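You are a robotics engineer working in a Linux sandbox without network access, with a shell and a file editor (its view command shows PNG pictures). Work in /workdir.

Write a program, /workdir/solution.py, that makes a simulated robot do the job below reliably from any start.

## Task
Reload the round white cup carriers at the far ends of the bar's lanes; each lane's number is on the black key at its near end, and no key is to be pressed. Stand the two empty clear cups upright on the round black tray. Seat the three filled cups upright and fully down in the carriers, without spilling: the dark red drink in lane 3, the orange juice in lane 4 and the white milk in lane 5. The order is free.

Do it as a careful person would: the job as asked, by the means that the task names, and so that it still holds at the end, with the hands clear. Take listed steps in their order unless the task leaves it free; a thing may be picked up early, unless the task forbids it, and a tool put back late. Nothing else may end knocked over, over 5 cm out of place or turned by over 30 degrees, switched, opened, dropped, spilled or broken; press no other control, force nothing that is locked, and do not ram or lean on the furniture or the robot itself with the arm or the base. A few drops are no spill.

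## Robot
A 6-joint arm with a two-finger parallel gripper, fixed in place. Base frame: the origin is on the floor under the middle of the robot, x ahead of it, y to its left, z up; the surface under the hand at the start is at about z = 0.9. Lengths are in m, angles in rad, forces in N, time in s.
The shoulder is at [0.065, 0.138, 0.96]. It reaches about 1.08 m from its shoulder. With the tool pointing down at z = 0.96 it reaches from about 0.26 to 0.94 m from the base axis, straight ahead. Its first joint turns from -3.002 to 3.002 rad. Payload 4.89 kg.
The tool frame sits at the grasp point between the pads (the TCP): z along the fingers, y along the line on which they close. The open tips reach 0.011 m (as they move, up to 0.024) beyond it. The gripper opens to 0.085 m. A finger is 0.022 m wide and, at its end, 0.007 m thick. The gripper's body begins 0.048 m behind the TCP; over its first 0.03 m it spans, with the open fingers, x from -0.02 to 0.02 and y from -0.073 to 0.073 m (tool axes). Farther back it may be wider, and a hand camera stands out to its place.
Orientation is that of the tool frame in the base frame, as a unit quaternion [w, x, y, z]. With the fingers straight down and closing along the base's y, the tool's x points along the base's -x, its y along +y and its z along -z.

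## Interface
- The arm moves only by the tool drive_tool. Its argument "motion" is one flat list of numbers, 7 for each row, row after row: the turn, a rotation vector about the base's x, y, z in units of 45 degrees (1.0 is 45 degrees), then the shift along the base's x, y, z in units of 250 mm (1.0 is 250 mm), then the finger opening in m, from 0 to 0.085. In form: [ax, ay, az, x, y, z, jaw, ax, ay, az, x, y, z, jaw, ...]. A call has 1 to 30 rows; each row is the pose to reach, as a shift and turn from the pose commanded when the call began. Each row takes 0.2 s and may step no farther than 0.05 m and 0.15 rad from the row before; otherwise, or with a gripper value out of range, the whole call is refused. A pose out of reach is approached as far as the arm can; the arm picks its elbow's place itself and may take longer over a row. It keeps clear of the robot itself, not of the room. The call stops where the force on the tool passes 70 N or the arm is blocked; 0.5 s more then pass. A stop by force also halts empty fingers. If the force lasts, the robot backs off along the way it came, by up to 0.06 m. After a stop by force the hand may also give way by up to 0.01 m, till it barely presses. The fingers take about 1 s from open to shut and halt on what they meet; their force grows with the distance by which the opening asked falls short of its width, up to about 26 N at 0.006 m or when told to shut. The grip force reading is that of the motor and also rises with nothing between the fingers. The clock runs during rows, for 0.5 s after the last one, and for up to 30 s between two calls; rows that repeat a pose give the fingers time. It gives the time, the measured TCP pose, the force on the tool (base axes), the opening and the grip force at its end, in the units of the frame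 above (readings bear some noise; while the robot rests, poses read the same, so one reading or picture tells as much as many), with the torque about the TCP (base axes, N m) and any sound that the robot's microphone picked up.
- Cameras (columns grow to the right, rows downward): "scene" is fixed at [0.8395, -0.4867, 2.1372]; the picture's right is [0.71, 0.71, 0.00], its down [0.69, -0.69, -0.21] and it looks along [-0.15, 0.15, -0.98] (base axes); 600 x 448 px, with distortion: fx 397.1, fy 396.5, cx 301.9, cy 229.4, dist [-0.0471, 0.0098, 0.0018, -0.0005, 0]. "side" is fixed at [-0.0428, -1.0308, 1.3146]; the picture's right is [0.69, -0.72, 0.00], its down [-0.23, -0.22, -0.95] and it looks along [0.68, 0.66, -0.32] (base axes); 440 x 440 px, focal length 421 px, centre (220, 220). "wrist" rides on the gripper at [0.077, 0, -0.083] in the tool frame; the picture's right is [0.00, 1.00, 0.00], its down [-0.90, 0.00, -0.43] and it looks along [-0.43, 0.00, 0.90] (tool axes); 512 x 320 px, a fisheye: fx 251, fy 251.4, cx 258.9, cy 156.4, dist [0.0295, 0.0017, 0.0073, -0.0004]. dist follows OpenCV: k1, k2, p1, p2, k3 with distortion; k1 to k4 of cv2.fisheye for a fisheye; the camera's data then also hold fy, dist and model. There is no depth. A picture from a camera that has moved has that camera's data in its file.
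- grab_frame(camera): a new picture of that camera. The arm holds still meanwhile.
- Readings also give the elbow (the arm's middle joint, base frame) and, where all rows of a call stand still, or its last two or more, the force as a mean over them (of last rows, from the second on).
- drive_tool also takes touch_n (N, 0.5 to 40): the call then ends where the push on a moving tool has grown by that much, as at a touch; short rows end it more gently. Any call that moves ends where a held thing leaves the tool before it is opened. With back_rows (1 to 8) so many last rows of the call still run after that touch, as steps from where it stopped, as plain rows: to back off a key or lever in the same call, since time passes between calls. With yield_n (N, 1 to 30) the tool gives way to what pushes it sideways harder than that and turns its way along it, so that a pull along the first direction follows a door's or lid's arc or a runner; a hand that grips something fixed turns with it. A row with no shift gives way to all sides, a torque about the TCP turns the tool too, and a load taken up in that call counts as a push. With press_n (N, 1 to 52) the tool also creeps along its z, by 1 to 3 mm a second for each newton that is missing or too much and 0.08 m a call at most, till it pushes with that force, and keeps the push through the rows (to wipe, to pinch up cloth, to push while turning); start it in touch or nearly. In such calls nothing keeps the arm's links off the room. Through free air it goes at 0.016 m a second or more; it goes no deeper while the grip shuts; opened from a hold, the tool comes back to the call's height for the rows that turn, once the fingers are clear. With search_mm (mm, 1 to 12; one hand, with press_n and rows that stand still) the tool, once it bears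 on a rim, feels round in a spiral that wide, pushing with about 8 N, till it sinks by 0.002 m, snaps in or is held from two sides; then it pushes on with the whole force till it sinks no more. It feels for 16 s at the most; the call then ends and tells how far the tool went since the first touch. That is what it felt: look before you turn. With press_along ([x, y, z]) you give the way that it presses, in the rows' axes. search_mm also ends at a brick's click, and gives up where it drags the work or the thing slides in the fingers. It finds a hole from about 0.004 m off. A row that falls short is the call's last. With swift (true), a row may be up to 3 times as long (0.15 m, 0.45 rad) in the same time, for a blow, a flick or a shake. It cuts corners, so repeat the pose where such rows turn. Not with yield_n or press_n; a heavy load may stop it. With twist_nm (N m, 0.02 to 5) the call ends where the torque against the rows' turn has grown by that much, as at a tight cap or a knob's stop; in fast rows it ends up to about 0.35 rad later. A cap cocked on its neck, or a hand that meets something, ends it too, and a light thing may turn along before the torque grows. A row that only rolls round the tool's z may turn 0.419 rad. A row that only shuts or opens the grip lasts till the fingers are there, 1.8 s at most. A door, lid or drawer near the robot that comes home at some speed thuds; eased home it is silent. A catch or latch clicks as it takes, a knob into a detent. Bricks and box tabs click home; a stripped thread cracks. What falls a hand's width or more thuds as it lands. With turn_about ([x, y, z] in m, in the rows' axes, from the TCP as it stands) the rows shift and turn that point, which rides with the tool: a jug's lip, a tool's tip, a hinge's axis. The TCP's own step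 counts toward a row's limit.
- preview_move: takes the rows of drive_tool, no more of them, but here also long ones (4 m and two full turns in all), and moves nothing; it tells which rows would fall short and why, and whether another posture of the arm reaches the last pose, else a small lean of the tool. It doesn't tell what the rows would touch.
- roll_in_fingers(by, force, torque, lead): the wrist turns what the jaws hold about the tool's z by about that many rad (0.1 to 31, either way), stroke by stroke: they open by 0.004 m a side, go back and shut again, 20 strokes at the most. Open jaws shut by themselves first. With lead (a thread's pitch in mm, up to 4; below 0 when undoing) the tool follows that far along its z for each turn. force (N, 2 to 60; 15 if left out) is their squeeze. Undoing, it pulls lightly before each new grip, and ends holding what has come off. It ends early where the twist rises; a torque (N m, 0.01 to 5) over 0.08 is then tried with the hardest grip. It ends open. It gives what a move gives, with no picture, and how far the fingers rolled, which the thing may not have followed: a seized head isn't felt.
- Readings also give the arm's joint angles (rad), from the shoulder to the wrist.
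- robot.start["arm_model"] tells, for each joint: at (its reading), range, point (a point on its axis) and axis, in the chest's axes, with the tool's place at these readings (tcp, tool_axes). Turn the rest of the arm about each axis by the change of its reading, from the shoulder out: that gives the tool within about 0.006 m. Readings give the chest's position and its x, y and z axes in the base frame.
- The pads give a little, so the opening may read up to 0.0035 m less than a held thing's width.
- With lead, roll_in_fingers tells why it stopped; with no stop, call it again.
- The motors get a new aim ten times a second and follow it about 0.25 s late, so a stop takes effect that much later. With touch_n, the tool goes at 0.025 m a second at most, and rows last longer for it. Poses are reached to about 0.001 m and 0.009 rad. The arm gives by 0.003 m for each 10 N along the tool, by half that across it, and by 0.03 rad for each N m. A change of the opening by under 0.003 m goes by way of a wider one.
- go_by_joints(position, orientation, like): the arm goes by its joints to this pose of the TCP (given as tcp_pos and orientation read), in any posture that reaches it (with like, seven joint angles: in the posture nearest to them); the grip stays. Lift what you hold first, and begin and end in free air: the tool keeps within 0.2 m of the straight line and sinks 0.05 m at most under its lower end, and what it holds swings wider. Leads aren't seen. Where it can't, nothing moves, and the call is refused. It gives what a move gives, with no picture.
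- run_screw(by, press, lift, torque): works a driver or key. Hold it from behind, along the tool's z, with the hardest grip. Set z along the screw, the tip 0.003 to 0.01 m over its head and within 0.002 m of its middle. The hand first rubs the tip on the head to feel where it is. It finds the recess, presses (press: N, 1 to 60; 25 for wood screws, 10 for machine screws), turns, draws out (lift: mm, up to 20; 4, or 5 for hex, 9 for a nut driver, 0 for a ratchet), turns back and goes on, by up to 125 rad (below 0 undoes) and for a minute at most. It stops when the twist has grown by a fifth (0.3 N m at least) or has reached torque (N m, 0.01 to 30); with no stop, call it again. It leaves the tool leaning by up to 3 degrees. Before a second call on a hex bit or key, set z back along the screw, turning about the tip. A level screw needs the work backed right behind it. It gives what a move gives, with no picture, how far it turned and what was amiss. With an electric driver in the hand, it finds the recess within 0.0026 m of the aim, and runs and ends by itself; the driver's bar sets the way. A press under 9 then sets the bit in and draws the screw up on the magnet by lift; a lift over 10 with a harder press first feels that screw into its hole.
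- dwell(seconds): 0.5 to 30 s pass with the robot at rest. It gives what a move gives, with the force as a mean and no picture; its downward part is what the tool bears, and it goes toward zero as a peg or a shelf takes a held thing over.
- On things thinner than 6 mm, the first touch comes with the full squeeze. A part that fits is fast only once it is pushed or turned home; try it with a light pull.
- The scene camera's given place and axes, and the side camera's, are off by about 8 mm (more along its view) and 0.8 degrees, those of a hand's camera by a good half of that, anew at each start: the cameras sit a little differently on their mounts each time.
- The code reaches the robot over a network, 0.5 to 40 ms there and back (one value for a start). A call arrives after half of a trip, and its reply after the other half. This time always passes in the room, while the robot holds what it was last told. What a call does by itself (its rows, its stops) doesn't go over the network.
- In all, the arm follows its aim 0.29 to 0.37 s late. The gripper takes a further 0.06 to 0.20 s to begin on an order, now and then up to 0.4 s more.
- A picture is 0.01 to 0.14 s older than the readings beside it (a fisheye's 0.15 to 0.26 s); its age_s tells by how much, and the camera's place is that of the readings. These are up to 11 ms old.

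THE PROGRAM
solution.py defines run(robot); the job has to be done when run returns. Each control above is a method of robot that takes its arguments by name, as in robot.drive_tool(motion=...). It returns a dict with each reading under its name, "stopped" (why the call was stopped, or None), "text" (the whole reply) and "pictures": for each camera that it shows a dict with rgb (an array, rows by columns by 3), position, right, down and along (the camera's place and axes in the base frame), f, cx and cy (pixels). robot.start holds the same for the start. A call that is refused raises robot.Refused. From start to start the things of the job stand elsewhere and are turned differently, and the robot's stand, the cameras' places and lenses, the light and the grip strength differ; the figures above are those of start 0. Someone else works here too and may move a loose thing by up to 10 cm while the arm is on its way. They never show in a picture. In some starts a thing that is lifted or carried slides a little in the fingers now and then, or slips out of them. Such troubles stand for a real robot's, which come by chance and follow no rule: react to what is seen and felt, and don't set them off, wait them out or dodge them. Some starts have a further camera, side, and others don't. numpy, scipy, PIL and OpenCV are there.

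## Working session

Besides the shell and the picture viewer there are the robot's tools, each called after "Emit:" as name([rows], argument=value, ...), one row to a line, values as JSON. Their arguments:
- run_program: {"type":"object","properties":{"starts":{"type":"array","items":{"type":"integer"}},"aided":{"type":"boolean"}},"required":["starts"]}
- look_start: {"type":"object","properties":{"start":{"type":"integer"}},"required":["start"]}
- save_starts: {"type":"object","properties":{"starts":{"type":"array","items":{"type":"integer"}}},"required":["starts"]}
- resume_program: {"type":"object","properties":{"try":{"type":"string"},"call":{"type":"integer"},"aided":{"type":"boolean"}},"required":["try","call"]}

Start 0 reads:
time: 0.0
tcp_pos: [0.577, 0.1151, 1.1881]
orientation: [0.0, 0.0, 1.0, 0.0]
force: [0.3, 0.5, 0.1]
wrist_torque: [0.03, 0.02, 0.0]
gripper_width: 0.0851
grip_force: 0.0
joint angles: [-0.037, 0.054, 0.0, 1.4, 1.454, 1.571, -0.037]
elbow: [0.0819, 0.006, 1.3842]
chest position: [0.0, -0.0, 0.9602]
chest axes: [[1.0, -0.0002, 0.0], [0.0002, 1.0, 0.0], [0.0, 0.0, 1.0]]
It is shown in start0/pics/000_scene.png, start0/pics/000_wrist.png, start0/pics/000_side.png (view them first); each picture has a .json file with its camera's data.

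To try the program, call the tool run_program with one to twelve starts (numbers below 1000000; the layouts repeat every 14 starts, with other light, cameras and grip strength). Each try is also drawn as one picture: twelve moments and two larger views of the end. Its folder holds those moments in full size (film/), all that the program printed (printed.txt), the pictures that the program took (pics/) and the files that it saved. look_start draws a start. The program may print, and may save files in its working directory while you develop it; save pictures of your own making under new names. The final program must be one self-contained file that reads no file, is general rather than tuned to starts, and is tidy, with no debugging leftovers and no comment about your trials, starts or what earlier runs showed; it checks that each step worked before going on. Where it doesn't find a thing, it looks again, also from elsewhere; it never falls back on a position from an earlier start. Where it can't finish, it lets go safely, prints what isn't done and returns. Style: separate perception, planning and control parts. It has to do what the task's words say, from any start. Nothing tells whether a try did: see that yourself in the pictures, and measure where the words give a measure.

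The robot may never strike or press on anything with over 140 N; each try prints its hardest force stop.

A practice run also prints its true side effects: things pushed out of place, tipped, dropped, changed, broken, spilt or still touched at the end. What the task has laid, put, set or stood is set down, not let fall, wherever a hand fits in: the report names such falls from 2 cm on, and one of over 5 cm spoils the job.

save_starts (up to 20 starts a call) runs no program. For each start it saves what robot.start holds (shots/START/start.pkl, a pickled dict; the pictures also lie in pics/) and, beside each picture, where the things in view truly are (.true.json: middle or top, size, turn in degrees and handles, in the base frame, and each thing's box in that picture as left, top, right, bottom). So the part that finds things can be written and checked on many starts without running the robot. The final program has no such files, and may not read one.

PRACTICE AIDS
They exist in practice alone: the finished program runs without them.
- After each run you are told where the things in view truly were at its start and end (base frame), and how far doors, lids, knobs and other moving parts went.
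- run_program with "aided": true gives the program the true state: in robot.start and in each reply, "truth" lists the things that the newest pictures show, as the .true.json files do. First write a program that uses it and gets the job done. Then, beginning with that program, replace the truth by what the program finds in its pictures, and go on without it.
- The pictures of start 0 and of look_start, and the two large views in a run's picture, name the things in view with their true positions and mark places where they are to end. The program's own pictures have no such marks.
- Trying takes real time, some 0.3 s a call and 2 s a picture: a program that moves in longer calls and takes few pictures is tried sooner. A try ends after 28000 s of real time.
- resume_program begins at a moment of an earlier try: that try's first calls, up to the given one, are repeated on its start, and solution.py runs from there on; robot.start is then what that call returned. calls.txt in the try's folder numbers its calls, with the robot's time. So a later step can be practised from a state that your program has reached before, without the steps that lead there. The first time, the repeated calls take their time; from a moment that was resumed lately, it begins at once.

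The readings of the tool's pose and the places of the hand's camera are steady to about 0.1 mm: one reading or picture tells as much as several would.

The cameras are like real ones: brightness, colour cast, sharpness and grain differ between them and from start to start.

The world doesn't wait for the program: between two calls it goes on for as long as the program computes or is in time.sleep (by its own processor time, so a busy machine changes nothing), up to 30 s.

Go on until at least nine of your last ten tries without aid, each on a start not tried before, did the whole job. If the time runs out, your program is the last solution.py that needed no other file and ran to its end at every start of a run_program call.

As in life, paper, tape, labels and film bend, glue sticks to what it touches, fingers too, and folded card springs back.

```bash
cd /workdir && ls -laR . | head -50 && cat start0/pics/*.json && nproc && free -g && python3 -c "import cv2, numpy, scipy, sys; print(cv2.__version__, numpy.__version__, scipy.__version__, sys.version)"
```

```text
.:
total 16
drwxr-xr-x  4 agent agent 4096 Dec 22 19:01 .
drwxr-xr-x 22 root  root  4096 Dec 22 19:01 ..
drwxr-xr-x  2 agent agent 4096 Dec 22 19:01 pics
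drwxr-xr-x  3 agent agent 4096 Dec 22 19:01 start0

./pics:
total 8
drwxr-xr-x 2 agent agent 4096 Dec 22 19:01 .
drwxr-xr-x 4 agent agent 4096 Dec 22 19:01 ..

./start0:
total 12
drwxr-xr-x 3 agent agent 4096 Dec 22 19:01 .
drwxr-xr-x 4 agent agent 4096 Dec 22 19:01 ..
drwxr-xr-x 2 agent agent 4096 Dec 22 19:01 pics

./start0/pics:
total 868
drwxr-xr-x 2 agent agent   4096 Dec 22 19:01 .
drwxr-xr-x 3 agent agent   4096 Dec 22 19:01 ..
-rw-r--r-- 1 agent agent    277 Jan  1  1970 000_scene.json
-rw-r--r-- 1 agent agent 354343 Jan  1  1970 000_scene.png
-rw-r--r-- 1 agent agent    200 Jan  1  1970 000_side.json
-rw-r--r-- 1 agent agent 293674 Jan  1  1970 000_side.png
-rw-r--r-- 1 agent agent    273 Jan  1  1970 000_wrist.json
-rw-r--r-- 1 agent agent 214400 Jan  1  1970 000_wrist.png
{"position": [0.8395, -0.4867, 2.1372], "right": [0.7074, 0.7068, 0.0], "down": [0.6907, -0.6913, -0.2123], "along": [-0.1501, 0.1502, -0.9772], "f": 397.1, "cx": 301.9, "cy": 229.4, "fy": 396.5, "dist": [-0.0471, 0.0098, 0.0018, -0.0005, 0], "model": "radial", "age_s": 0.032}{"position": [-0.0428, -1.0308, 1.3146], "right": [0.6947, -0.7193, 0.0], "down": [-0.2303, -0.2225, -0.9473], "along": [0.6814, 0.6581, -0.3202], "f": 421.0, "cx": 220.0, "cy": 220.0, "age_s": 0.021}{"position": [0.5009, 0.1145, 1.2713], "right": [-0.0012, 1.0, -0.0016], "down": [0.9027, 0.0018, 0.4304], "along": [0.4304, -0.0009, -0.9027], "f": 251.0, "cx": 258.9, "cy": 156.4, "fy": 251.4, "dist": [0.0295, 0.0017, 0.0073, -0.0004], "model": "fisheye", "age_s": 0.235}2
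               total        used        free      shared  buff/cache   available
Mem:               3           0           3           0           0           3
Swap:              0           0           0
4.12.0 2.3.5 1.16.1 3.13.15 (main, Aug  5 2026, 12:25:43) [GCC 15.3.0]
```

View /workdir/start0/pics/000_scene.png

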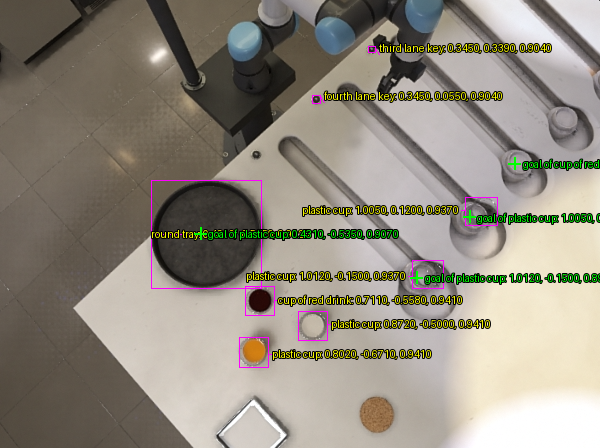

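View /workdir/start0/pics/000_wrist.png

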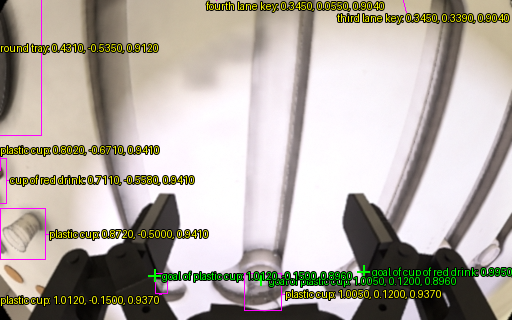

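View /workdir/start0/pics/000_side.png

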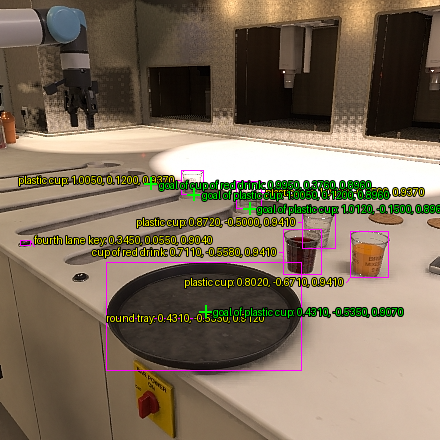

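Emit:
save_starts(starts=[0,1,2,3,4,5,6,7,8,9,10,11,12,13,14,15,16,17,18,19])

```text
shots/0: start.pkl, pics/000_scene.true.json, pics/000_wrist.true.json, pics/000_side.true.json
shots/1: start.pkl, pics/000_scene.true.json, pics/000_wrist.true.json, pics/000_side.true.json
shots/2: start.pkl, pics/000_scene.true.json, pics/000_wrist.true.json, pics/000_side.true.json
shots/3: start.pkl, pics/000_scene.true.json, pics/000_wrist.true.json, pics/000_side.true.json
shots/4: start.pkl, pics/000_scene.true.json, pics/000_wrist.true.json, pics/000_side.true.json
shots/5: start.pkl, pics/000_scene.true.json, pics/000_wrist.true.json, pics/000_side.true.json
shots/6: start.pkl, pics/000_scene.true.json, pics/000_wrist.true.json, pics/000_side.true.json
shots/7: start.pkl, pics/000_scene.true.json, pics/000_wrist.true.json, pics/000_side.true.json
shots/8: start.pkl, pics/000_scene.true.json, pics/000_wrist.true.json, pics/000_side.true.json
shots/9: start.pkl, pics/000_scene.true.json, pics/000_wrist.true.json, pics/000_side.true.json
shots/10: start.pkl, pics/000_scene.true.json, pics/000_wrist.true.json, pics/000_side.true.json
shots/11: start.pkl, pics/000_scene.true.json, pics/000_wrist.true.json, pics/000_side.true.json
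shots/12: start.pkl, pics/000_scene.true.json, pics/000_wrist.true.json, pics/000_side.true.json
shots/13: start.pkl, pics/000_scene.true.json, pics/000_wrist.true.json, pics/000_side.true.json
shots/14: start.pkl, pics/000_scene.true.json, pics/000_wrist.true.json, pics/000_side.true.json
shots/15: start.pkl, pics/000_scene.true.json, pics/000_wrist.true.json, pics/000_side.true.json
shots/16: start.pkl, pics/000_scene.true.json, pics/000_wrist.true.json, pics/000_side.true.json
shots/17: start.pkl, pics/000_scene.true.json, pics/000_wrist.true.json, pics/000_side.true.json
shots/18: start.pkl, pics/000_scene.true.json, pics/000_wrist.true.json, pics/000_side.true.json
shots/19: start.pkl, pics/000_scene.true.json, pics/000_wrist.true.json, pics/000_side.true.json
```

```bash
cd /workdir && ls -R shots/0 shots/1; cat shots/0/pics/*.true.json; python3 -c "
import pickle
d=pickle.load(open('shots/0/start.pkl','rb'))
for k,v in d.items():
    if k=='pictures':
        for c,p in v.items():
            print(c,{a:(b if a!='rgb' else b.shape) for a,b in p.items()})
    else: print(k,v)
"; pip list 2>/dev/null
```

```text
shots/0:
pics
start.pkl

shots/0/pics:
000_scene.json
000_scene.png
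000_scene.true.json
000_side.json
000_side.png
000_side.true.json
000_wrist.json
000_wrist.png
000_wrist.true.json

shots/1:
pics
start.pkl

shots/1/pics:
000_scene.json
000_scene.png
000_scene.true.json
000_side.json
000_side.png
000_side.true.json
000_wrist.json
000_wrist.png
000_wrist.true.json
{"time_s": 0.0, "things": [{"name": "plastic cup", "centre": [1.005, 0.12, 0.937], "size": [0.077, 0.075, 0.082], "yaw": -90.0, "tilt": 0, "foot_top_z": [0.895, 0.978], "box": [465, 197, 497, 225]}, {"name": "round tray", "centre": [0.431, -0.535, 0.912], "size": [0.35, 0.35, 0.024], "yaw": 89.0, "tilt": 0, "foot_top_z": [0.9, 0.924], "box": [151, 180, 261, 288]}, {"name": "plastic cup", "centre": [1.012, -0.15, 0.937], "size": [0.077, 0.075, 0.082], "yaw": -90.0, "tilt": 0, "foot_top_z": [0.895, 0.978], "box": [412, 260, 443, 288]}, {"name": "cup of red drink", "centre": [0.711, -0.558, 0.941], "size": [0.077, 0.075, 0.082], "yaw": -163.0, "tilt": 0, "foot_top_z": [0.9, 0.982], "box": [245, 286, 274, 315]}, {"name": "third lane cup seat", "top": [0.995, 0.376, 0.896], "size": [0.066, 0.066], "yaw": -90.0}, {"name": "plastic cup", "centre": [0.802, -0.671, 0.941], "size": [0.077, 0.075, 0.082], "yaw": -85.0, "tilt": 0, "foot_top_z": [0.9, 0.982], "box": [239, 337, 268, 367]}, {"name": "fourth lane cup seat", "top": [1.005, 0.12, 0.896], "size": [0.066, 0.066], "yaw": -90.0}, {"name": "plastic cup", "centre": [0.872, -0.5, 0.941], "size": [0.077, 0.075, 0.082], "yaw": 60.0, "tilt": 0, "foot_top_z": [0.9, 0.982], "box": [298, 311, 327, 340]}, {"name": "fifth lane cup seat", "top": [1.012, -0.15, 0.896], "size": [0.066, 0.066], "yaw": -90.0}, {"name": "fourth lane key", "centre": [0.345, 0.055, 0.904], "handles": [[0.345, 0.055, 0.907]], "moves": "slides", "axis": [0.0, 0.0, -1.0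], "now": -0.0, "shut_open": [0.0, 0.003], "box": [312, 95, 320, 103]}, {"name": "third lane key", "centre": [0.345, 0.339, 0.904], "handles": [[0.345, 0.339, 0.907]], "moves": "slides", "axis": [0.0, 0.0, -1.0], "now": -0.0, "shut_open": [0.0, 0.003], "box": [368, 46, 375, 52]}]}{"time_s": 0.0, "things": [{"name": "plastic cup", "centre": [1.005, 0.12, 0.937], "size": [0.077, 0.075, 0.082], "yaw": -90.0, "tilt": 0, "foot_top_z": [0.895, 0.978], "box": [181, 170, 203, 194]}, {"name": "round tray", "centre": [0.431, -0.535, 0.912], "size": [0.35, 0.35, 0.024], "yaw": 89.0, "tilt": 0, "foot_top_z": [0.9, 0.924], "box": [106, 262, 301, 370]}, {"name": "plastic cup", "centre": [1.012, -0.15, 0.937], "size": [0.077, 0.075, 0.082], "yaw": -90.0, "tilt": 0, "foot_top_z": [0.895, 0.978], "box": [236, 181, 261, 208]}, {"name": "cup of red drink", "centre": [0.711, -0.558, 0.941], "size": [0.077, 0.075, 0.082], "yaw": -163.0, "tilt": 0, "foot_top_z": [0.9, 0.982], "box": [283, 229, 321, 274]}, {"name": "third lane cup seat", "top": [0.995, 0.376, 0.896], "size": [0.066, 0.066], "yaw": -90.0}, {"name": "plastic cup", "centre": [0.802, -0.671, 0.941], "size": [0.077, 0.075, 0.082], "yaw": -85.0, "tilt": 0, "foot_top_z": [0.9, 0.982], "box": [350, 231, 388, 277]}, {"name": "fourth lane cup seat", "top": [1.005, 0.12, 0.896], "size": [0.066, 0.066], "yaw": -90.0}, {"name": "plastic cup", "centre": [0.872, -0.5, 0.941], "size": [0.077, 0.075, 0.082], "yaw": 60.0, "tilt": 0, "foot_top_z": [0.9, 0.982], "box": [302, 209, 335, 248]}, {"name": "fifth lane cup seat", "top": [1.012, -0.15, 0.896], "size": [0.066, 0.066], "yaw": -90.0}, {"name": "fourth lane key", "centre": [0.345, 0.055, 0.904], "handles": [[0.345, 0.055, 0.907]], "moves": "slides", "axis": [0.0, 0.0, -1.0], "now": -0.0, "shut_open":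 [0.0, 0.003], "box": [20, 240, 30, 245]}, {"name": "third lane key", "centre": [0.345, 0.339, 0.904], "handles": [[0.345, 0.339, 0.907]], "moves": "slides", "axis": [0.0, 0.0, -1.0], "now": -0.0, "shut_open": [0.0, 0.003]}]}{"time_s": 0.0, "things": [{"name": "plastic cup", "centre": [1.005, 0.12, 0.937], "size": [0.077, 0.075, 0.082], "yaw": -90.0, "tilt": 0, "foot_top_z": [0.895, 0.978], "box": [244, 273, 281, 310]}, {"name": "round tray", "centre": [0.431, -0.535, 0.912], "size": [0.35, 0.35, 0.024], "yaw": 89.0, "tilt": 0, "foot_top_z": [0.9, 0.924], "box": [-41, -38, 41, 135]}, {"name": "plastic cup", "centre": [1.012, -0.15, 0.937], "size": [0.077, 0.075, 0.082], "yaw": -90.0, "tilt": 0, "foot_top_z": [0.895, 0.978], "box": [155, 273, 167, 293]}, {"name": "cup of red drink", "centre": [0.711, -0.558, 0.941], "size": [0.077, 0.075, 0.082], "yaw": -163.0, "tilt": 0, "foot_top_z": [0.9, 0.982], "box": [-37, 158, 6, 203]}, {"name": "third lane cup seat", "top": [0.995, 0.376, 0.896], "size": [0.066, 0.066], "yaw": -90.0}, {"name": "plastic cup", "centre": [0.802, -0.671, 0.941], "size": [0.077, 0.075, 0.082], "yaw": -85.0, "tilt": 0, "foot_top_z": [0.9, 0.982], "box": [-41, 185, -1, 229]}, {"name": "fourth lane cup seat", "top": [1.005, 0.12, 0.896], "size": [0.066, 0.066], "yaw": -90.0}, {"name": "plastic cup", "centre": [0.872, -0.5, 0.941], "size": [0.077, 0.075, 0.082], "yaw": 60.0, "tilt": 0, "foot_top_z": [0.9, 0.982], "box": [0, 208, 45, 259]}, {"name": "fifth lane cup seat", "top": [1.012, -0.15, 0.896], "size": [0.066, 0.066], "yaw": -90.0}, {"name": "fourth lane key", "centre": [0.345, 0.055, 0.904], "handles": [[0.345, 0.055, 0.907]], "moves": "slides", "axis": [0.0, 0.0, -1.0], "now": -0.0, "shut_open": [0.0, 0.003], "box": [206, -67, 227, -48]}, {"name":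 "third lane key", "centre": [0.345, 0.339, 0.904], "handles": [[0.345, 0.339, 0.907]], "moves": "slides", "axis": [0.0, 0.0, -1.0], "now": -0.0, "shut_open": [0.0, 0.003], "box": [395, -51, 417, -29]}]}stopped None
text time: 0.0
tcp_pos: [0.577, 0.1151, 1.1881]
orientation: [0.0, 0.0, 1.0, 0.0]
force: [0.3, 0.5, 0.1]
wrist_torque: [0.03, 0.02, 0.0]
gripper_width: 0.0851
grip_force: 0.0
joint angles: [-0.037, 0.054, 0.0, 1.4, 1.454, 1.571, -0.037]
elbow: [0.0819, 0.006, 1.3842]
chest position: [0.0, -0.0, 0.9602]
chest axes: [[1.0, -0.0002, 0.0], [0.0002, 1.0, 0.0], [0.0, 0.0, 1.0]]
time 0.0
tcp_pos [0.577, 0.1151, 1.1881]
orientation [0.0, 0.0, 1.0, 0.0]
force [0.3, 0.5, 0.1]
wrist_torque [0.03, 0.02, 0.0]
gripper_width 0.0851
grip_force 0.0
joint angles [-0.037, 0.054, 0.0, 1.4, 1.454, 1.571, -0.037]
elbow [0.0819, 0.006, 1.3842]
chest position [0.0, -0.0, 0.9602]
chest axes [[1.0, -0.0002, 0.0], [0.0002, 1.0, 0.0], [0.0, 0.0, 1.0]]
scene {'position': array([ 0.8395, -0.4867,  2.1372]), 'right': array([0.7074, 0.7068, 0.    ]), 'down': array([ 0.6907, -0.6913, -0.2123]), 'along': array([-0.1501,  0.1502, -0.9772]), 'f': 397.1, 'cx': 301.9, 'cy': 229.4, 'fy': 396.5, 'dist': array([-0.0471,  0.0098,  0.0018, -0.0005,  0.    ]), 'model': 'radial', 'age_s': 0.032, 'rgb': (448, 600, 3)}
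wrist {'position': array([0.5009, 0.1145, 1.2713]), 'right': array([-0.0012,  1.    , -0.0016]), 'down': array([0.9027, 0.0018, 0.4304]), 'along': array([ 4.304e-01, -9.000e-04, -9.027e-01]), 'f': 251.0, 'cx': 258.9, 'cy': 156.4, 'fy': 251.4, 'dist': array([ 0.0295,  0.0017,  0.0073, -0.0004]), 'model': 'fisheye', 'age_s': 0.235, 'rgb': (320, 512, 3)}
side {'position': array([-0.0428, -1.0308,  1.3146]), 'right': array([ 0.6947, -0.7193,  0.    ]), 'down': array([-0.2303, -0.2225, -0.9473]), 'along': array([ 0.6814,  0.6581, -0.3202]), 'f': 421.0, 'cx': 220.0, 'cy': 220.0, 'age_s': 0.021, 'rgb': (440, 440, 3)}
arm_model {'at': [-0.0363, 0.05428, 0.0, 1.3994, 1.45368, 1.5708, -0.03613], 'range': [[-2.96706, 2.96706], [-1.65806, 1.95477], [0.0, 0.0], [0.03491, 2.86234], [-1.15192, 4.76475], [-2.96706, 2.96706], [-3.05433, 3.05433]], 'point': [[0.06, 0.0, 0.0], [0.065, 0.1379, 0.0], [0.065, 0.1379, 0.0], [0.0833, 0.0062, 0.4244], [0.4724, -0.008, 0.4702], [0.477, 0.1189, 0.4702], [0.5769, 0.1153, 0.3702]], 'axis': [[0.0, 0.0, 1.0], [0.0363, 0.9993, 0.0], [0.0, 0.0, 0.0], [0.0363, 0.9993, 0.0], [-0.0363, -0.9993, 0.0], [-0.9993, 0.0363, 0.0], [0.0, 0.0, -1.0]], 'slides': [False, False, False, False, False, False, False], 'tcp': [0.5769, 0.1153, 0.2281], 'tool_axes': [[-1.0, 0.0001, 0.0], [0.0001, 1.0, 0.0], [0.0, 0.0, -1.0]]}
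```

```bash
cd /workdir && cat > /tmp/summ.py <<'E'
import pickle, json, glob, numpy as np
for s in range(20):
    d=pickle.load(open(f'shots/{s}/start.pkl','rb'))
    print('==',s,d['tcp_pos'],d['orientation'],d['joint angles'],d['chest position'],list(d['pictures']))
    for c,p in d['pictures'].items():
        print('   ',c,p['rgb'].shape,p['position'],p['along'],p['f'],p.get('model'))
    seen={}
    for f in glob.glob(f'shots/{s}/pics/*.true.json'):
        for t in json.load(open(f))['things']:
            seen[(t['name'],tuple(t.get('centre',t.get('top'))))]=t
    for k in sorted(seen): print('      ',k,seen[k].get('size'),seen[k].get('yaw'))
E
python3 /tmp/summ.py | head -330
```

```text
== 0 [0.577, 0.1151, 1.1881] [0.0, 0.0, 1.0, 0.0] [-0.037, 0.054, 0.0, 1.4, 1.454, 1.571, -0.037] [0.0, -0.0, 0.9602] ['scene', 'wrist', 'side']
    scene (448, 600, 3) [ 0.8395 -0.4867  2.1372] [-0.1501  0.1502 -0.9772] 397.1 radial
    wrist (320, 512, 3) [0.5009 0.1145 1.2713] [ 4.304e-01 -9.000e-04 -9.027e-01] 251.0 fisheye
    side (440, 440, 3) [-0.0428 -1.0308  1.3146] [ 0.6814  0.6581 -0.3202] 421.0 None
       ('cup of red drink', (0.711, -0.558, 0.941)) [0.077, 0.075, 0.082] -163.0
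       ('fifth lane cup seat', (1.012, -0.15, 0.896)) [0.066, 0.066] -90.0
       ('fourth lane cup seat', (1.005, 0.12, 0.896)) [0.066, 0.066] -90.0
       ('fourth lane key', (0.345, 0.055, 0.904)) None None
       ('plastic cup', (0.802, -0.671, 0.941)) [0.077, 0.075, 0.082] -85.0
       ('plastic cup', (0.872, -0.5, 0.941)) [0.077, 0.075, 0.082] 60.0
       ('plastic cup', (1.005, 0.12, 0.937)) [0.077, 0.075, 0.082] -90.0
       ('plastic cup', (1.012, -0.15, 0.937)) [0.077, 0.075, 0.082] -90.0
       ('round tray', (0.431, -0.535, 0.912)) [0.35, 0.35, 0.024] 89.0
       ('third lane cup seat', (0.995, 0.376, 0.896)) [0.066, 0.066] -90.0
       ('third lane key', (0.345, 0.339, 0.904)) None None
== 1 [0.5537, -0.0875, 1.2175] [0.0, 0.0, 1.0, 0.0] [-0.445, -0.003, 0.0, 1.384, 1.381, 1.571, -0.445] [0.0, 0.0, 0.9598] ['scene', 'wrist', 'side']
    scene (448, 600, 3) [ 0.9803 -0.0301  2.1268] [-0.1427 -0.213  -0.9666] 334.8 radial
    wrist (320, 512, 3) [ 0.4764 -0.087   1.3007] [ 4.299e-01  2.000e-04 -9.029e-01] 251.0 fisheye
    side (440, 440, 3) [1.0638 0.7256 1.4134] [-0.2651 -0.8408 -0.472 ] 434.6 None
       ('cup of red drink', (0.75, -0.339, 0.941)) [0.077, 0.075, 0.082] -90.0
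       ('fifth lane cup seat', (1.012, -0.25, 0.896)) [0.066, 0.066] -90.0
       ('fourth lane cup seat', (1.005, 0.02, 0.896)) [0.066, 0.066] -90.0
       ('fourth lane key', (0.345, -0.045, 0.904)) None None
       ('plastic cup', (0.816, -0.556, 0.941)) [0.077, 0.075, 0.082] -67.0
       ('plastic cup', (0.973, -0.509, 0.941)) [0.077, 0.075, 0.082] -158.0
       ('plastic cup', (1.005, 0.02, 0.937)) [0.077, 0.075, 0.082] -90.0
       ('plastic cup', (1.012, -0.25, 0.937)) [0.077, 0.075, 0.082] -90.0
       ('round tray', (0.465, -0.635, 0.912)) [0.35, 0.35, 0.024] 87.0
       ('third lane cup seat', (0.995, 0.276, 0.896)) [0.066, 0.066] -90.0
== 2 [0.4409, 0.194, 1.2668] [0.0, 0.0, 1.0, 0.0] [0.152, -0.152, 0.0, 1.389, 1.237, 1.571, 0.154] [0.0001, -0.0, 0.9598] ['scene', 'wrist', 'side']
    scene (448, 600, 3) [ 0.8023 -0.2244  2.205 ] [-0.09    0.0729 -0.9933] 399.1 radial
    wrist (320, 512, 3) [0.3641 0.1935 1.3498] [ 0.4315 -0.     -0.9021] 251.0 fisheye
    side (440, 440, 3) [1.3098 0.7143 1.2899] [-0.5604 -0.7493 -0.353 ] 410.0 None
       ('cup of red drink', (0.69, -0.445, 0.941)) [0.077, 0.075, 0.082] 104.0
       ('fifth lane cup seat', (1.012, -0.15, 0.896)) [0.066, 0.066] -90.0
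       ('fourth lane cup seat', (1.005, 0.12, 0.896)) [0.066, 0.066] -90.0
       ('fourth lane key', (0.345, 0.055, 0.904)) None None
       ('plastic cup', (0.748, -0.599, 0.941)) [0.077, 0.075, 0.082] 41.0
       ('plastic cup', (0.969, -0.48, 0.941)) [0.077, 0.075, 0.082] -46.0
       ('plastic cup', (1.005, 0.12, 0.937)) [0.077, 0.075, 0.082] -90.0
       ('plastic cup', (1.012, -0.15, 0.937)) [0.077, 0.075, 0.082] -90.0
       ('round tray', (0.45, -0.57, 0.912)) [0.35, 0.35, 0.024] -90.0
       ('third lane cup seat', (0.995, 0.376, 0.896)) [0.066, 0.066] -90.0
       ('third lane key', (0.345, 0.339, 0.904)) None None
== 3 [0.4697, 0.0422, 1.2394] [0.0, 0.0, 1.0, 0.0] [-0.229, -0.208, 0.0, 1.506, 1.297, 1.571, -0.229] [-0.0, 0.0003, 0.9601] ['scene', 'wrist', 'side']
    scene (448, 600, 3) [ 0.5271 -0.1957  2.3032] [ 0.0643 -0.0317 -0.9974] 383.0 radial
    wrist (320, 512, 3) [0.3938 0.0417 1.3229] [ 0.4307 -0.0013 -0.9025] 251.0 fisheye
    side (440, 440, 3) [ 0.2161 -1.3065  1.2606] [ 0.3607  0.9002 -0.2441] 442.4 None
       ('cup of red drink', (0.577, -0.27, 0.941)) [0.077, 0.075, 0.082] 102.0
       ('fifth lane cup seat', (1.012, -0.05, 0.896)) [0.066, 0.066] -90.0
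       ('fifth lane key', (0.345, -0.135, 0.904)) None None
       ('fourth lane cup seat', (1.005, 0.22, 0.896)) [0.066, 0.066] -90.0
       ('fourth lane key', (0.345, 0.155, 0.904)) None None
       ('plastic cup', (0.883, -0.515, 0.941)) [0.077, 0.075, 0.082] -14.0
       ('plastic cup', (0.924, -0.304, 0.941)) [0.077, 0.075, 0.082] 158.0
       ('plastic cup', (1.005, 0.22, 0.937)) [0.077, 0.075, 0.082] -90.0
       ('plastic cup', (1.012, -0.05, 0.937)) [0.077, 0.075, 0.082] -90.0
       ('round tray', (0.462, -0.624, 0.912)) [0.35, 0.35, 0.024] -21.0
       ('third lane cup seat', (0.995, 0.476, 0.896)) [0.066, 0.066] -90.0
== 4 [0.5454, 0.1292, 1.1931] [0.0, 0.0, 1.0, 0.0] [-0.009, -0.01, 0.0, 1.454, 1.443, 1.571, -0.009] [0.0, -0.0, 0.9601] ['scene', 'wrist', 'side']
    scene (448, 600, 3) [ 0.453  -0.4912  2.1995] [ 0.2032  0.1748 -0.9634] 348.4 radial
    wrist (320, 512, 3) [0.4686 0.1287 1.2759] [ 0.4302  0.0017 -0.9028] 251.0 fisheye
    side (440, 440, 3) [-0.1299 -1.3788  1.5418] [ 0.5555  0.7422 -0.3749] 604.4 None
       ('cup of red drink', (0.553, -0.277, 0.941)) [0.077, 0.075, 0.082] 33.0
       ('fifth lane cup seat', (1.012, -0.05, 0.896)) [0.066, 0.066] -90.0
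       ('fifth lane key', (0.345, -0.135, 0.904)) None None
       ('fourth lane cup seat', (1.005, 0.22, 0.896)) [0.066, 0.066] -90.0
       ('fourth lane key', (0.345, 0.155, 0.904)) None None
       ('plastic cup', (0.912, -0.528, 0.941)) [0.077, 0.075, 0.082] 16.0
       ('plastic cup', (0.943, -0.409, 0.941)) [0.077, 0.075, 0.082] 14.0
       ('plastic cup', (1.005, 0.22, 0.937)) [0.077, 0.075, 0.082] -90.0
       ('plastic cup', (1.012, -0.05, 0.937)) [0.077, 0.075, 0.082] -90.0
       ('round tray', (0.49, -0.573, 0.912)) [0.35, 0.35, 0.024] 77.0
       ('third lane cup seat', (0.995, 0.476, 0.896)) [0.066, 0.066] -90.0
== 5 [0.36, -0.3981, 1.2036] [0.0, 0.0, 1.0, 0.0] [-1.197, -0.016, 0.0, 1.431, 1.415, 1.571, -1.197] [0.0002, 0.0002, 0.9601] ['scene', 'wrist', 'side']
    scene (448, 600, 3) [ 0.8015 -0.6146  2.2288] [-0.1343  0.2218 -0.9658] 425.4 radial
    wrist (320, 512, 3) [ 0.2823 -0.3979  1.2867] [ 4.307e-01 -3.000e-04 -9.025e-01] 251.0 fisheye
    side (440, 440, 3) [0.8654 0.9879 1.3875] [-0.0905 -0.9    -0.4263] 455.7 None
       ('cup of red drink', (0.988, -0.376, 0.941)) [0.077, 0.075, 0.082] -35.0
       ('fifth lane cup seat', (1.012, -0.05, 0.896)) [0.066, 0.066] -90.0
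       ('fifth lane key', (0.345, -0.135, 0.904)) None None
       ('fourth lane cup seat', (1.005, 0.22, 0.896)) [0.066, 0.066] -90.0
       ('plastic cup', (0.783, -0.582, 0.941)) [0.077, 0.075, 0.082] -129.0
       ('plastic cup', (0.862, -0.379, 0.941)) [0.077, 0.075, 0.082] 84.0
       ('plastic cup', (1.005, 0.22, 0.937)) [0.077, 0.075, 0.082] -90.0
       ('plastic cup', (1.012, -0.05, 0.937)) [0.077, 0.075, 0.082] -90.0
       ('round tray', (0.46, -0.654, 0.912)) [0.35, 0.35, 0.024] 71.0
       ('third lane cup seat', (0.995, 0.476, 0.896)) [0.066, 0.066] -90.0
== 6 [0.3208, -0.4131, 1.2309] [0.0, 0.0, 1.0, 0.0] [-1.285, -0.03, 0.0, 1.374, 1.344, 1.571, -1.285] [0.0001, -0.0, 0.9602] ['scene', 'wrist', 'side']
    scene (448, 600, 3) [ 0.6654 -0.1444  2.2131] [ 0.0543  0.0745 -0.9957] 326.3 radial
    wrist (320, 512, 3) [ 0.243  -0.4137  1.3137] [ 0.431  -0.0017 -0.9024] 251.0 fisheye
    side (440, 440, 3) [1.606  0.3752 1.4297] [-0.817  -0.3522 -0.4566] 335.9 None
       ('cup of red drink', (0.904, -0.47, 0.941)) [0.077, 0.075, 0.082] -85.0
       ('fifth lane cup seat', (1.012, -0.05, 0.896)) [0.066, 0.066] -90.0
       ('fifth lane key', (0.345, -0.135, 0.904)) None None
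       ('fourth lane cup seat', (1.005, 0.22, 0.896)) [0.066, 0.066] -90.0
       ('plastic cup', (0.729, -0.497, 0.941)) [0.077, 0.075, 0.082] 135.0
       ('plastic cup', (0.879, -0.331, 0.941)) [0.077, 0.075, 0.082] 22.0
       ('plastic cup', (1.005, 0.22, 0.937)) [0.077, 0.075, 0.082] -90.0
       ('plastic cup', (1.012, -0.05, 0.937)) [0.077, 0.075, 0.082] -90.0
       ('round tray', (0.44, -0.435, 0.912)) [0.35, 0.35, 0.024] 173.0
       ('third lane cup seat', (0.995, 0.476, 0.896)) [0.066, 0.066] -90.0
== 7 [0.3846, 0.1995, 1.1673] [0.001, 0.0, 1.0, 0.0] [0.192, -0.318, 0.0, 1.773, 1.456, 1.571, 0.192] [-0.0, 0.0001, 0.9599] ['scene', 'wrist', 'side']
    scene (448, 600, 3) [ 0.7885 -0.21    2.135 ] [-0.0544  0.0485 -0.9973] 350.7 radial
    wrist (320, 512, 3) [0.308  0.1986 1.2502] [ 0.4327  0.0011 -0.9015] 251.0 fisheye
    side (440, 440, 3) [1.5864 0.2652 1.2227] [-0.8839 -0.3786 -0.2746] 316.9 None
       ('cup of red drink', (0.75, -0.423, 0.941)) [0.077, 0.075, 0.082] -90.0
       ('fifth lane cup seat', (1.012, -0.25, 0.896)) [0.066, 0.066] -90.0
       ('fourth lane cup seat', (1.005, 0.02, 0.896)) [0.066, 0.066] -90.0
       ('fourth lane key', (0.345, -0.045, 0.904)) None None
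       ('plastic cup', (0.768, -0.69, 0.941)) [0.077, 0.075, 0.082] 21.0
       ('plastic cup', (0.938, -0.483, 0.941)) [0.077, 0.075, 0.082] 47.0
       ('plastic cup', (1.005, 0.02, 0.937)) [0.077, 0.075, 0.082] -90.0
       ('plastic cup', (1.012, -0.25, 0.937)) [0.077, 0.075, 0.082] -90.0
       ('round tray', (0.475, -0.564, 0.912)) [0.35, 0.35, 0.024] -19.0
       ('second lane key', (0.345, 0.513, 0.904)) None None
       ('third lane cup seat', (0.995, 0.276, 0.896)) [0.066, 0.066] -90.0
       ('third lane key', (0.345, 0.239, 0.904)) None None
== 8 [0.5484, -0.1164, 1.1749] [0.0, 0.0, 1.0, 0.0] [-0.504, -0.016, 0.0, 1.504, 1.489, 1.571, -0.503] [0.0, -0.0001, 0.96] ['scene', 'wrist', 'side']
    scene (448, 600, 3) [ 0.8758 -0.3671  2.2463] [-0.105   0.0969 -0.9897] 419.4 radial
    wrist (320, 512, 3) [ 0.4707 -0.1163  1.2579] [ 4.316e-01 -2.000e-04 -9.020e-01] 251.0 fisheye
    side (440, 440, 3) [1.3452 0.5317 1.5449] [-0.5702 -0.5279 -0.6294] 377.0 None
       ('cup of red drink', (0.56, -0.457, 0.941)) [0.077, 0.075, 0.082] -81.0
       ('fifth lane cup seat', (1.012, -0.2, 0.896)) [0.066, 0.066] -90.0
       ('fifth lane key', (0.345, -0.285, 0.904)) None None
       ('fourth lane cup seat', (1.005, 0.07, 0.896)) [0.066, 0.066] -90.0
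       ('fourth lane key', (0.345, 0.005, 0.904)) None None
       ('plastic cup', (0.865, -0.539, 0.941)) [0.077, 0.075, 0.082] 94.0
       ('plastic cup', (0.95, -0.427, 0.941)) [0.077, 0.075, 0.082] 39.0
       ('plastic cup', (1.005, 0.07, 0.937)) [0.077, 0.075, 0.082] -90.0
       ('plastic cup', (1.012, -0.2, 0.937)) [0.077, 0.075, 0.082] -90.0
       ('round tray', (0.463, -0.819, 0.912)) [0.35, 0.35, 0.024] -103.0
       ('third lane cup seat', (0.995, 0.326, 0.896)) [0.066, 0.066] -90.0
== 9 [0.4457, 0.1618, 1.2595] [0.0, 0.0, 1.0, 0.0] [0.072, -0.18, 0.0, 1.429, 1.251, 1.571, 0.072] [0.0002, -0.0001, 0.9599] ['scene', 'wrist', 'side']
    scene (448, 600, 3) [ 0.8161 -0.0925  2.1332] [-0.0862  0.0533 -0.9949] 443.0 radial
    wrist (320, 512, 3) [0.3688 0.1625 1.3426] [ 0.4305  0.0011 -0.9026] 251.0 fisheye
    side (440, 440, 3) [ 0.199  -0.9103  1.3945] [ 0.4477  0.8127 -0.3728] 356.4 None
       ('cup of red drink', (0.809, -0.273, 0.941)) [0.077, 0.075, 0.082] 167.0
       ('fifth lane cup seat', (0.962, 0.0, 0.896)) [0.066, 0.066] -90.0
       ('fourth lane cup seat', (0.955, 0.27, 0.896)) [0.066, 0.066] -90.0
       ('fourth lane key', (0.295, 0.205, 0.904)) None None
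       ('plastic cup', (0.727, -0.442, 0.941)) [0.077, 0.075, 0.082] 170.0
       ('plastic cup', (0.937, -0.362, 0.941)) [0.077, 0.075, 0.082] 61.0
       ('plastic cup', (0.955, 0.27, 0.937)) [0.077, 0.075, 0.082] -90.0
       ('plastic cup', (0.962, 0.0, 0.937)) [0.077, 0.075, 0.082] -90.0
       ('round tray', (0.46, -0.226, 0.912)) [0.35, 0.35, 0.024] 176.0
       ('third lane cup seat', (0.945, 0.526, 0.896)) [0.066, 0.066] -90.0
== 10 [0.2946, -0.3717, 1.2269] [0.0, 0.0, 1.0, 0.0] [-1.318, -0.148, 0.0, 1.492, 1.342, 1.571, -1.318] [0.0, 0.0002, 0.96] ['scene', 'wrist', 'side']
    scene (448, 600, 3) [ 0.8728 -0.4556  2.2971] [-0.1333  0.0956 -0.9865] 386.4 radial
    wrist (320, 512, 3) [ 0.2183 -0.371   1.3101] [ 4.315e-01  3.000e-04 -9.021e-01] 251.0 fisheye
    side (440, 440, 3) [1.0554 0.9125 1.4449] [-0.248  -0.8326 -0.4952] 410.5 None
       ('cup of red drink', (0.88, -0.293, 0.941)) [0.077, 0.075, 0.082] 48.0
       ('fifth lane cup seat', (1.012, -0.05, 0.896)) [0.066, 0.066] -90.0
       ('fifth lane key', (0.345, -0.135, 0.904)) None None
       ('fourth lane cup seat', (1.005, 0.22, 0.896)) [0.066, 0.066] -90.0
       ('plastic cup', (0.828, -0.588, 0.941)) [0.077, 0.075, 0.082] 177.0
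       ('plastic cup', (0.876, -0.437, 0.941)) [0.077, 0.075, 0.082] 87.0
       ('plastic cup', (1.005, 0.22, 0.937)) [0.077, 0.075, 0.082] -90.0
       ('plastic cup', (1.012, -0.05, 0.937)) [0.077, 0.075, 0.082] -90.0
       ('round tray', (0.515, -0.772, 0.912)) [0.35, 0.35, 0.024] -180.0
       ('third lane cup seat', (0.995, 0.476, 0.896)) [0.066, 0.066] -90.0
== 11 [0.4937, 0.1677, 1.2123] [0.0, 0.0, 1.0, 0.0] [0.077, -0.094, 0.0, 1.484, 1.388, 1.571, 0.077] [-0.0001, 0.0001, 0.96] ['scene', 'wrist', 'side']
    scene (448, 600, 3) [ 0.5186 -0.0328  2.1658] [ 0.1644 -0.0061 -0.9864] 361.6 radial
    wrist (320, 512, 3) [0.416  0.1684 1.2953] [ 4.303e-01 -1.000e-04 -9.027e-01] 251.0 fisheye
    side (440, 440, 3) [ 1.0194 -0.9735  1.415 ] [-0.3876  0.8066 -0.4463] 371.2 None
       ('cup of red drink', (0.75, -0.18, 0.941)) [0.077, 0.075, 0.082] -90.0
       ('fifth lane cup seat', (1.012, -0.05, 0.896)) [0.066, 0.066] -90.0
       ('fourth lane cup seat', (1.005, 0.22, 0.896)) [0.066, 0.066] -90.0
       ('fourth lane key', (0.345, 0.155, 0.904)) None None
       ('plastic cup', (0.855, -0.48, 0.941)) [0.077, 0.075, 0.082] 118.0
       ('plastic cup', (0.94, -0.305, 0.941)) [0.077, 0.075, 0.082] 91.0
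       ('plastic cup', (1.005, 0.22, 0.937)) [0.077, 0.075, 0.082] -90.0
       ('plastic cup', (1.012, -0.05, 0.937)) [0.077, 0.075, 0.082] -90.0
       ('round tray', (0.468, -0.35, 0.912)) [0.35, 0.35, 0.024] -4.0
       ('third lane cup seat', (0.995, 0.476, 0.896)) [0.066, 0.066] -90.0
       ('third lane key', (0.345, 0.439, 0.904)) None None
== 12 [0.4167, 0.2275, 1.2594] [0.001, 0.0, 1.0, 0.0] [0.246, -0.169, 0.0, 1.422, 1.255, 1.571, 0.246] [-0.0001, 0.0001, 0.9599] ['scene', 'wrist', 'side']
    scene (448, 600, 3) [ 0.8911 -0.2925  2.1592] [-0.1833  0.1644 -0.9692] 395.4 radial
    wrist (320, 512, 3) [0.3393 0.2283 1.3423] [ 4.326e-01  3.000e-04 -9.016e-01] 251.0 fisheye
    side (440, 440, 3) [1.0712 0.9164 1.4356] [-0.3477 -0.7966 -0.4944] 424.1 None
       ('cup of red drink', (0.804, -0.279, 0.941)) [0.077, 0.075, 0.082] 85.0
       ('fifth lane cup seat', (1.012, -0.05, 0.896)) [0.066, 0.066] -90.0
       ('fourth lane cup seat', (1.005, 0.22, 0.896)) [0.066, 0.066] -90.0
       ('fourth lane key', (0.345, 0.155, 0.904)) None None
       ('plastic cup', (0.932, -0.437, 0.941)) [0.077, 0.075, 0.082] -17.0
       ('plastic cup', (0.98, -0.304, 0.941)) [0.077, 0.075, 0.082] -99.0
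       ('plastic cup', (1.005, 0.22, 0.937)) [0.077, 0.075, 0.082] -90.0
       ('plastic cup', (1.012, -0.05, 0.937)) [0.077, 0.075, 0.082] -90.0
       ('round tray', (0.436, -0.435, 0.912)) [0.35, 0.35, 0.024] -6.0
       ('third lane cup seat', (0.995, 0.476, 0.896)) [0.066, 0.066] -90.0
       ('third lane key', (0.345, 0.439, 0.904)) None None
== 13 [0.4297, 0.2012, 1.2631] [0.0, 0.0, 1.0, 0.001] [0.175, -0.171, 0.0, 1.414, 1.243, 1.569, 0.175] [-0.0001, 0.0, 0.96] ['scene', 'wrist', 'side']
    scene (448, 600, 3) [ 0.7667 -0.3323  2.233 ] [-0.1296  0.1408 -0.9815] 416.7 radial
    wrist (320, 512, 3) [0.3531 0.2007 1.3461] [ 0.4286  0.0019 -0.9035] 251.0 fisheye
    side (440, 440, 3) [1.0558 0.8706 1.559 ] [-0.3123 -0.7459 -0.5883] 381.2 None
       ('cup of red drink', (0.689, -0.401, 0.941)) [0.077, 0.075, 0.082] -129.0
       ('fifth lane cup seat', (1.012, -0.05, 0.896)) [0.066, 0.066] -90.0
       ('fourth lane cup seat', (1.005, 0.22, 0.896)) [0.066, 0.066] -90.0
       ('fourth lane key', (0.345, 0.155, 0.904)) None None
       ('plastic cup', (0.769, -0.562, 0.941)) [0.077, 0.075, 0.082] 82.0
       ('plastic cup', (0.979, -0.388, 0.941)) [0.077, 0.075, 0.082] 111.0
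       ('plastic cup', (1.005, 0.22, 0.937)) [0.077, 0.075, 0.082] -90.0
       ('plastic cup', (1.012, -0.05, 0.937)) [0.077, 0.075, 0.082] -90.0
       ('round tray', (0.437, -0.562, 0.912)) [0.35, 0.35, 0.024] 90.0
       ('third lane cup seat', (0.995, 0.476, 0.896)) [0.066, 0.066] -90.0
       ('third lane key', (0.345, 0.439, 0.904)) None None
== 14 [0.5477, -0.1192, 1.169] [0.0, 0.0, 1.0, 0.0] [-0.51, -0.017, 0.0, 1.522, 1.504, 1.571, -0.51] [-0.0002, 0.0001, 0.96] ['scene', 'wrist', 'side']
    scene (448, 600, 3) [ 0.701  -0.228   2.2053] [-0.0381  0.0862 -0.9955] 293.0 radial
    wrist (320, 512, 3) [ 0.4705 -0.1198  1.2519] [ 4.293e-01 -3.000e-04 -9.032e-01] 251.0 fisheye
    side (440, 440, 3) [1.2838 1.0379 1.6489] [-0.3577 -0.7947 -0.4904] 563.3 None
       ('cup of red drink', (0.711, -0.558, 0.941)) [0.077, 0.075, 0.082] -163.0
       ('fifth lane cup seat', (1.012, -0.15, 0.896)) [0.066, 0.066] -90.0
       ('fifth lane key', (0.345, -0.235, 0.904)) None None
       ('fourth lane cup seat', (1.005, 0.12, 0.896)) [0.066, 0.066] -90.0
       ('fourth lane key', (0.345, 0.055, 0.904)) None None
       ('plastic cup', (0.802, -0.671, 0.941)) [0.077, 0.075, 0.082] -85.0
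       ('plastic cup', (0.872, -0.5, 0.941)) [0.077, 0.075, 0.082] 60.0
       ('plastic cup', (1.005, 0.12, 0.937)) [0.077, 0.075, 0.082] -90.0
       ('plastic cup', (1.012, -0.15, 0.937)) [0.077, 0.075, 0.082] -90.0
       ('round tray', (0.431, -0.535, 0.912)) [0.35, 0.35, 0.024] 89.0
       ('third lane cup seat', (0.995, 0.376, 0.896)) [0.066, 0.066] -90.0
== 15 [0.4435, -0.1685, 1.2467] [0.001, 0.0, 1.0, -0.001] [-0.74, -0.188, 0.0, 1.471, 1.285, 1.571, -0.74] [-0.0002, -0.0001, 0.96] ['scene', 'wrist', 'side']
    scene (448, 600, 3) [ 0.6177 -0.1596  2.2002] [ 0.0104 -0.085  -0.9963] 409.2 radial
    wrist (320, 512, 3) [ 0.3661 -0.1693  1.3297] [ 0.4314 -0.0021 -0.9022] 251.0 fisheye
    side (440, 440, 3) [ 1.2086 -1.1106  1.5231] [-0.4998  0.7091 -0.4974] 382.0 None
       ('cup of red drink', (0.75, -0.339, 0.941)) [0.077, 0.075, 0.082] -90.0
       ('fifth lane cup seat', (1.012, -0.25, 0.896)) [0.066, 0.066] -90.0
       ('fifth lane key', (0.345, -0.335, 0.904)) None None
       ('fourth lane cup seat', (1.005, 0.02, 0.896)) [0.066, 0.066] -90.0
       ('fourth lane key', (0.345, -0.045, 0.904)) None None
       ('plastic cup', (0.816, -0.556, 0.941)) [0.077, 0.075, 0.082] -67.0
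       ('plastic cup', (0.973, -0.509, 0.941)) [0.077, 0.075, 0.082] -158.0
       ('plastic cup', (1.005, 0.02, 0.937)) [0.077, 0.075, 0.082] -90.0
       ('plastic cup', (1.012, -0.25, 0.937)) [0.077, 0.075, 0.082] -90.0
       ('round tray', (0.465, -0.635, 0.912)) [0.35, 0.35, 0.024] 87.0
       ('third lane cup seat', (0.995, 0.276, 0.896)) [0.066, 0.066] -90.0
== 16 [0.4104, -0.2894, 1.2561] [0.0, 0.0, 1.0, 0.0] [-0.99, -0.096, 0.0, 1.368, 1.272, 1.571, -0.99] [-0.0, 0.0, 0.9601] ['scene', 'wrist', 'side']
    scene (448, 600, 3) [ 0.8042 -0.2676  2.2017] [-0.163   0.0789 -0.9835] 377.7 radial
    wrist (320, 512, 3) [ 0.3328 -0.2893  1.3393] [ 0.4314 -0.0014 -0.9022] 251.0 fisheye
    side (440, 440, 3) [ 0.3808 -1.2602  1.2574] [ 0.2298  0.94   -0.252 ] 353.7 None
       ('cup of red drink', (0.69, -0.445, 0.941)) [0.077, 0.075, 0.082] 104.0
       ('fifth lane cup seat', (1.012, -0.15, 0.896)) [0.066, 0.066] -90.0
       ('fifth lane key', (0.345, -0.235, 0.904)) None None
       ('fourth lane cup seat', (1.005, 0.12, 0.896)) [0.066, 0.066] -90.0
       ('plastic cup', (0.748, -0.599, 0.941)) [0.077, 0.075, 0.082] 41.0
       ('plastic cup', (0.969, -0.48, 0.941)) [0.077, 0.075, 0.082] -46.0
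       ('plastic cup', (1.005, 0.12, 0.937)) [0.077, 0.075, 0.082] -90.0
       ('plastic cup', (1.012, -0.15, 0.937)) [0.077, 0.075, 0.082] -90.0
       ('round tray', (0.45, -0.57, 0.912)) [0.35, 0.35, 0.024] -90.0
       ('third lane cup seat', (0.995, 0.376, 0.896)) [0.066, 0.066] -90.0
== 17 [0.3303, 0.2037, 1.2274] [0.0, 0.0, 1.0, 0.0] [0.239, -0.394, 0.0, 1.662, 1.267, 1.571, 0.239] [-0.0001, 0.0001, 0.96] ['scene', 'wrist', 'side']
    scene (448, 600, 3) [ 0.6806 -0.5346  2.2507] [-0.0704  0.2103 -0.9751] 364.6 radial
    wrist (320, 512, 3) [0.2542 0.2037 1.3104] [ 4.308e-01  9.000e-04 -9.025e-01] 251.0 fisheye
    side (440, 440, 3) [1.33   0.8041 1.3036] [-0.5771 -0.7316 -0.363 ] 449.4 None
       ('cup of red drink', (0.577, -0.27, 0.941)) [0.077, 0.075, 0.082] 102.0
       ('fifth lane cup seat', (1.012, -0.05, 0.896)) [0.066, 0.066] -90.0
       ('fourth lane cup seat', (1.005, 0.22, 0.896)) [0.066, 0.066] -90.0
       ('fourth lane key', (0.345, 0.155, 0.904)) None None
       ('plastic cup', (0.883, -0.515, 0.941)) [0.077, 0.075, 0.082] -14.0
       ('plastic cup', (0.924, -0.304, 0.941)) [0.077, 0.075, 0.082] 158.0
       ('plastic cup', (1.005, 0.22, 0.937)) [0.077, 0.075, 0.082] -90.0
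       ('plastic cup', (1.012, -0.05, 0.937)) [0.077, 0.075, 0.082] -90.0
       ('round tray', (0.462, -0.624, 0.912)) [0.35, 0.35, 0.024] -21.0
       ('third lane cup seat', (0.995, 0.476, 0.896)) [0.066, 0.066] -90.0
       ('third lane key', (0.345, 0.439, 0.904)) None None
== 18 [0.453, 0.2137, 1.2276] [0.001, 0.0, 1.0, 0.0] [0.194, -0.131, 0.0, 1.475, 1.346, 1.571, 0.194] [0.0, -0.0001, 0.96] ['scene', 'wrist', 'side']
    scene (448, 600, 3) [ 1.0419 -0.1465  2.2021] [-0.3113  0.0334 -0.9497] 450.2 radial
    wrist (320, 512, 3) [0.3765 0.2141 1.3105] [ 0.4309  0.     -0.9023] 251.0 fisheye
    side (440, 440, 3) [1.1106 0.9291 1.3088] [-0.3744 -0.8481 -0.3749] 467.3 None
       ('cup of red drink', (0.553, -0.277, 0.941)) [0.077, 0.075, 0.082] 33.0
       ('fifth lane cup seat', (1.012, -0.05, 0.896)) [0.066, 0.066] -90.0
       ('fourth lane cup seat', (1.005, 0.22, 0.896)) [0.066, 0.066] -90.0
       ('fourth lane key', (0.345, 0.155, 0.904)) None None
       ('plastic cup', (0.912, -0.528, 0.941)) [0.077, 0.075, 0.082] 16.0
       ('plastic cup', (0.943, -0.409, 0.941)) [0.077, 0.075, 0.082] 14.0
       ('plastic cup', (1.005, 0.22, 0.937)) [0.077, 0.075, 0.082] -90.0
       ('plastic cup', (1.012, -0.05, 0.937)) [0.077, 0.075, 0.082] -90.0
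       ('round tray', (0.49, -0.573, 0.912)) [0.35, 0.35, 0.024] 77.0
       ('third lane cup seat', (0.995, 0.476, 0.896)) [0.066, 0.066] -90.0
       ('third lane key', (0.345, 0.439, 0.904)) None None
== 19 [0.4351, -0.3531, 1.2146] [0.0, 0.0, 1.0, 0.0] [-1.018, 0.028, 0.0, 1.36, 1.388, 1.571, -1.018] [-0.0, -0.0002, 0.9597] ['scene', 'wrist', 'side']
    scene (448, 600, 3) [ 0.7383 -0.3077  2.3085] [ 0.0043  0.0449 -0.999 ] 321.4 radial
    wrist (320, 512, 3) [ 0.3577 -0.352   1.2975] [ 4.310e-01 -2.000e-04 -9.024e-01] 251.0 fisheye
    side (440, 440, 3) [1.6402 0.4824 1.3045] [-0.8324 -0.4511 -0.322 ] 349.4 None
       ('cup of red drink', (0.988, -0.376, 0.941)) [0.077, 0.075, 0.082] -35.0
       ('fifth lane cup seat', (1.012, -0.05, 0.896)) [0.066, 0.066] -90.0
       ('fifth lane key', (0.345, -0.135, 0.904)) None None
       ('fourth lane cup seat', (1.005, 0.22, 0.896)) [0.066, 0.066] -90.0
       ('plastic cup', (0.783, -0.582, 0.941)) [0.077, 0.075, 0.082] -129.0
       ('plastic cup', (0.862, -0.379, 0.941)) [0.077, 0.075, 0.082] 84.0
       ('plastic cup', (1.005, 0.22, 0.937)) [0.077, 0.075, 0.082] -90.0
       ('plastic cup', (1.012, -0.05, 0.937)) [0.077, 0.075, 0.082] -90.0
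       ('round tray', (0.46, -0.654, 0.912)) [0.35, 0.35, 0.024] 71.0
       ('third lane cup seat', (0.995, 0.476, 0.896)) [0.066, 0.066] -90.0
```

```bash
cd /workdir && mkdir -p view && cat > /tmp/mont.py <<'E'
import pickle, numpy as np, cv2
for k,rng in enumerate([range(0,6),range(6,12),range(12,18)]):
    ims=[]
    for s in rng:
        d=pickle.load(open(f'shots/{s}/start.pkl','rb'))
        im=d['pictures']['scene']['rgb'][:,:,::-1].copy()
        im=cv2.resize(im,(600,448))
        cv2.putText(im,str(s),(5,20),0,0.7,(0,255,0),2)
        ims.append(im)
    cv2.imwrite(f'view/m{k}.png',np.vstack([np.hstack(ims[:3]),np.hstack(ims[3:])]))
E
python3 /tmp/mont.py
```

```text
(no output)
```

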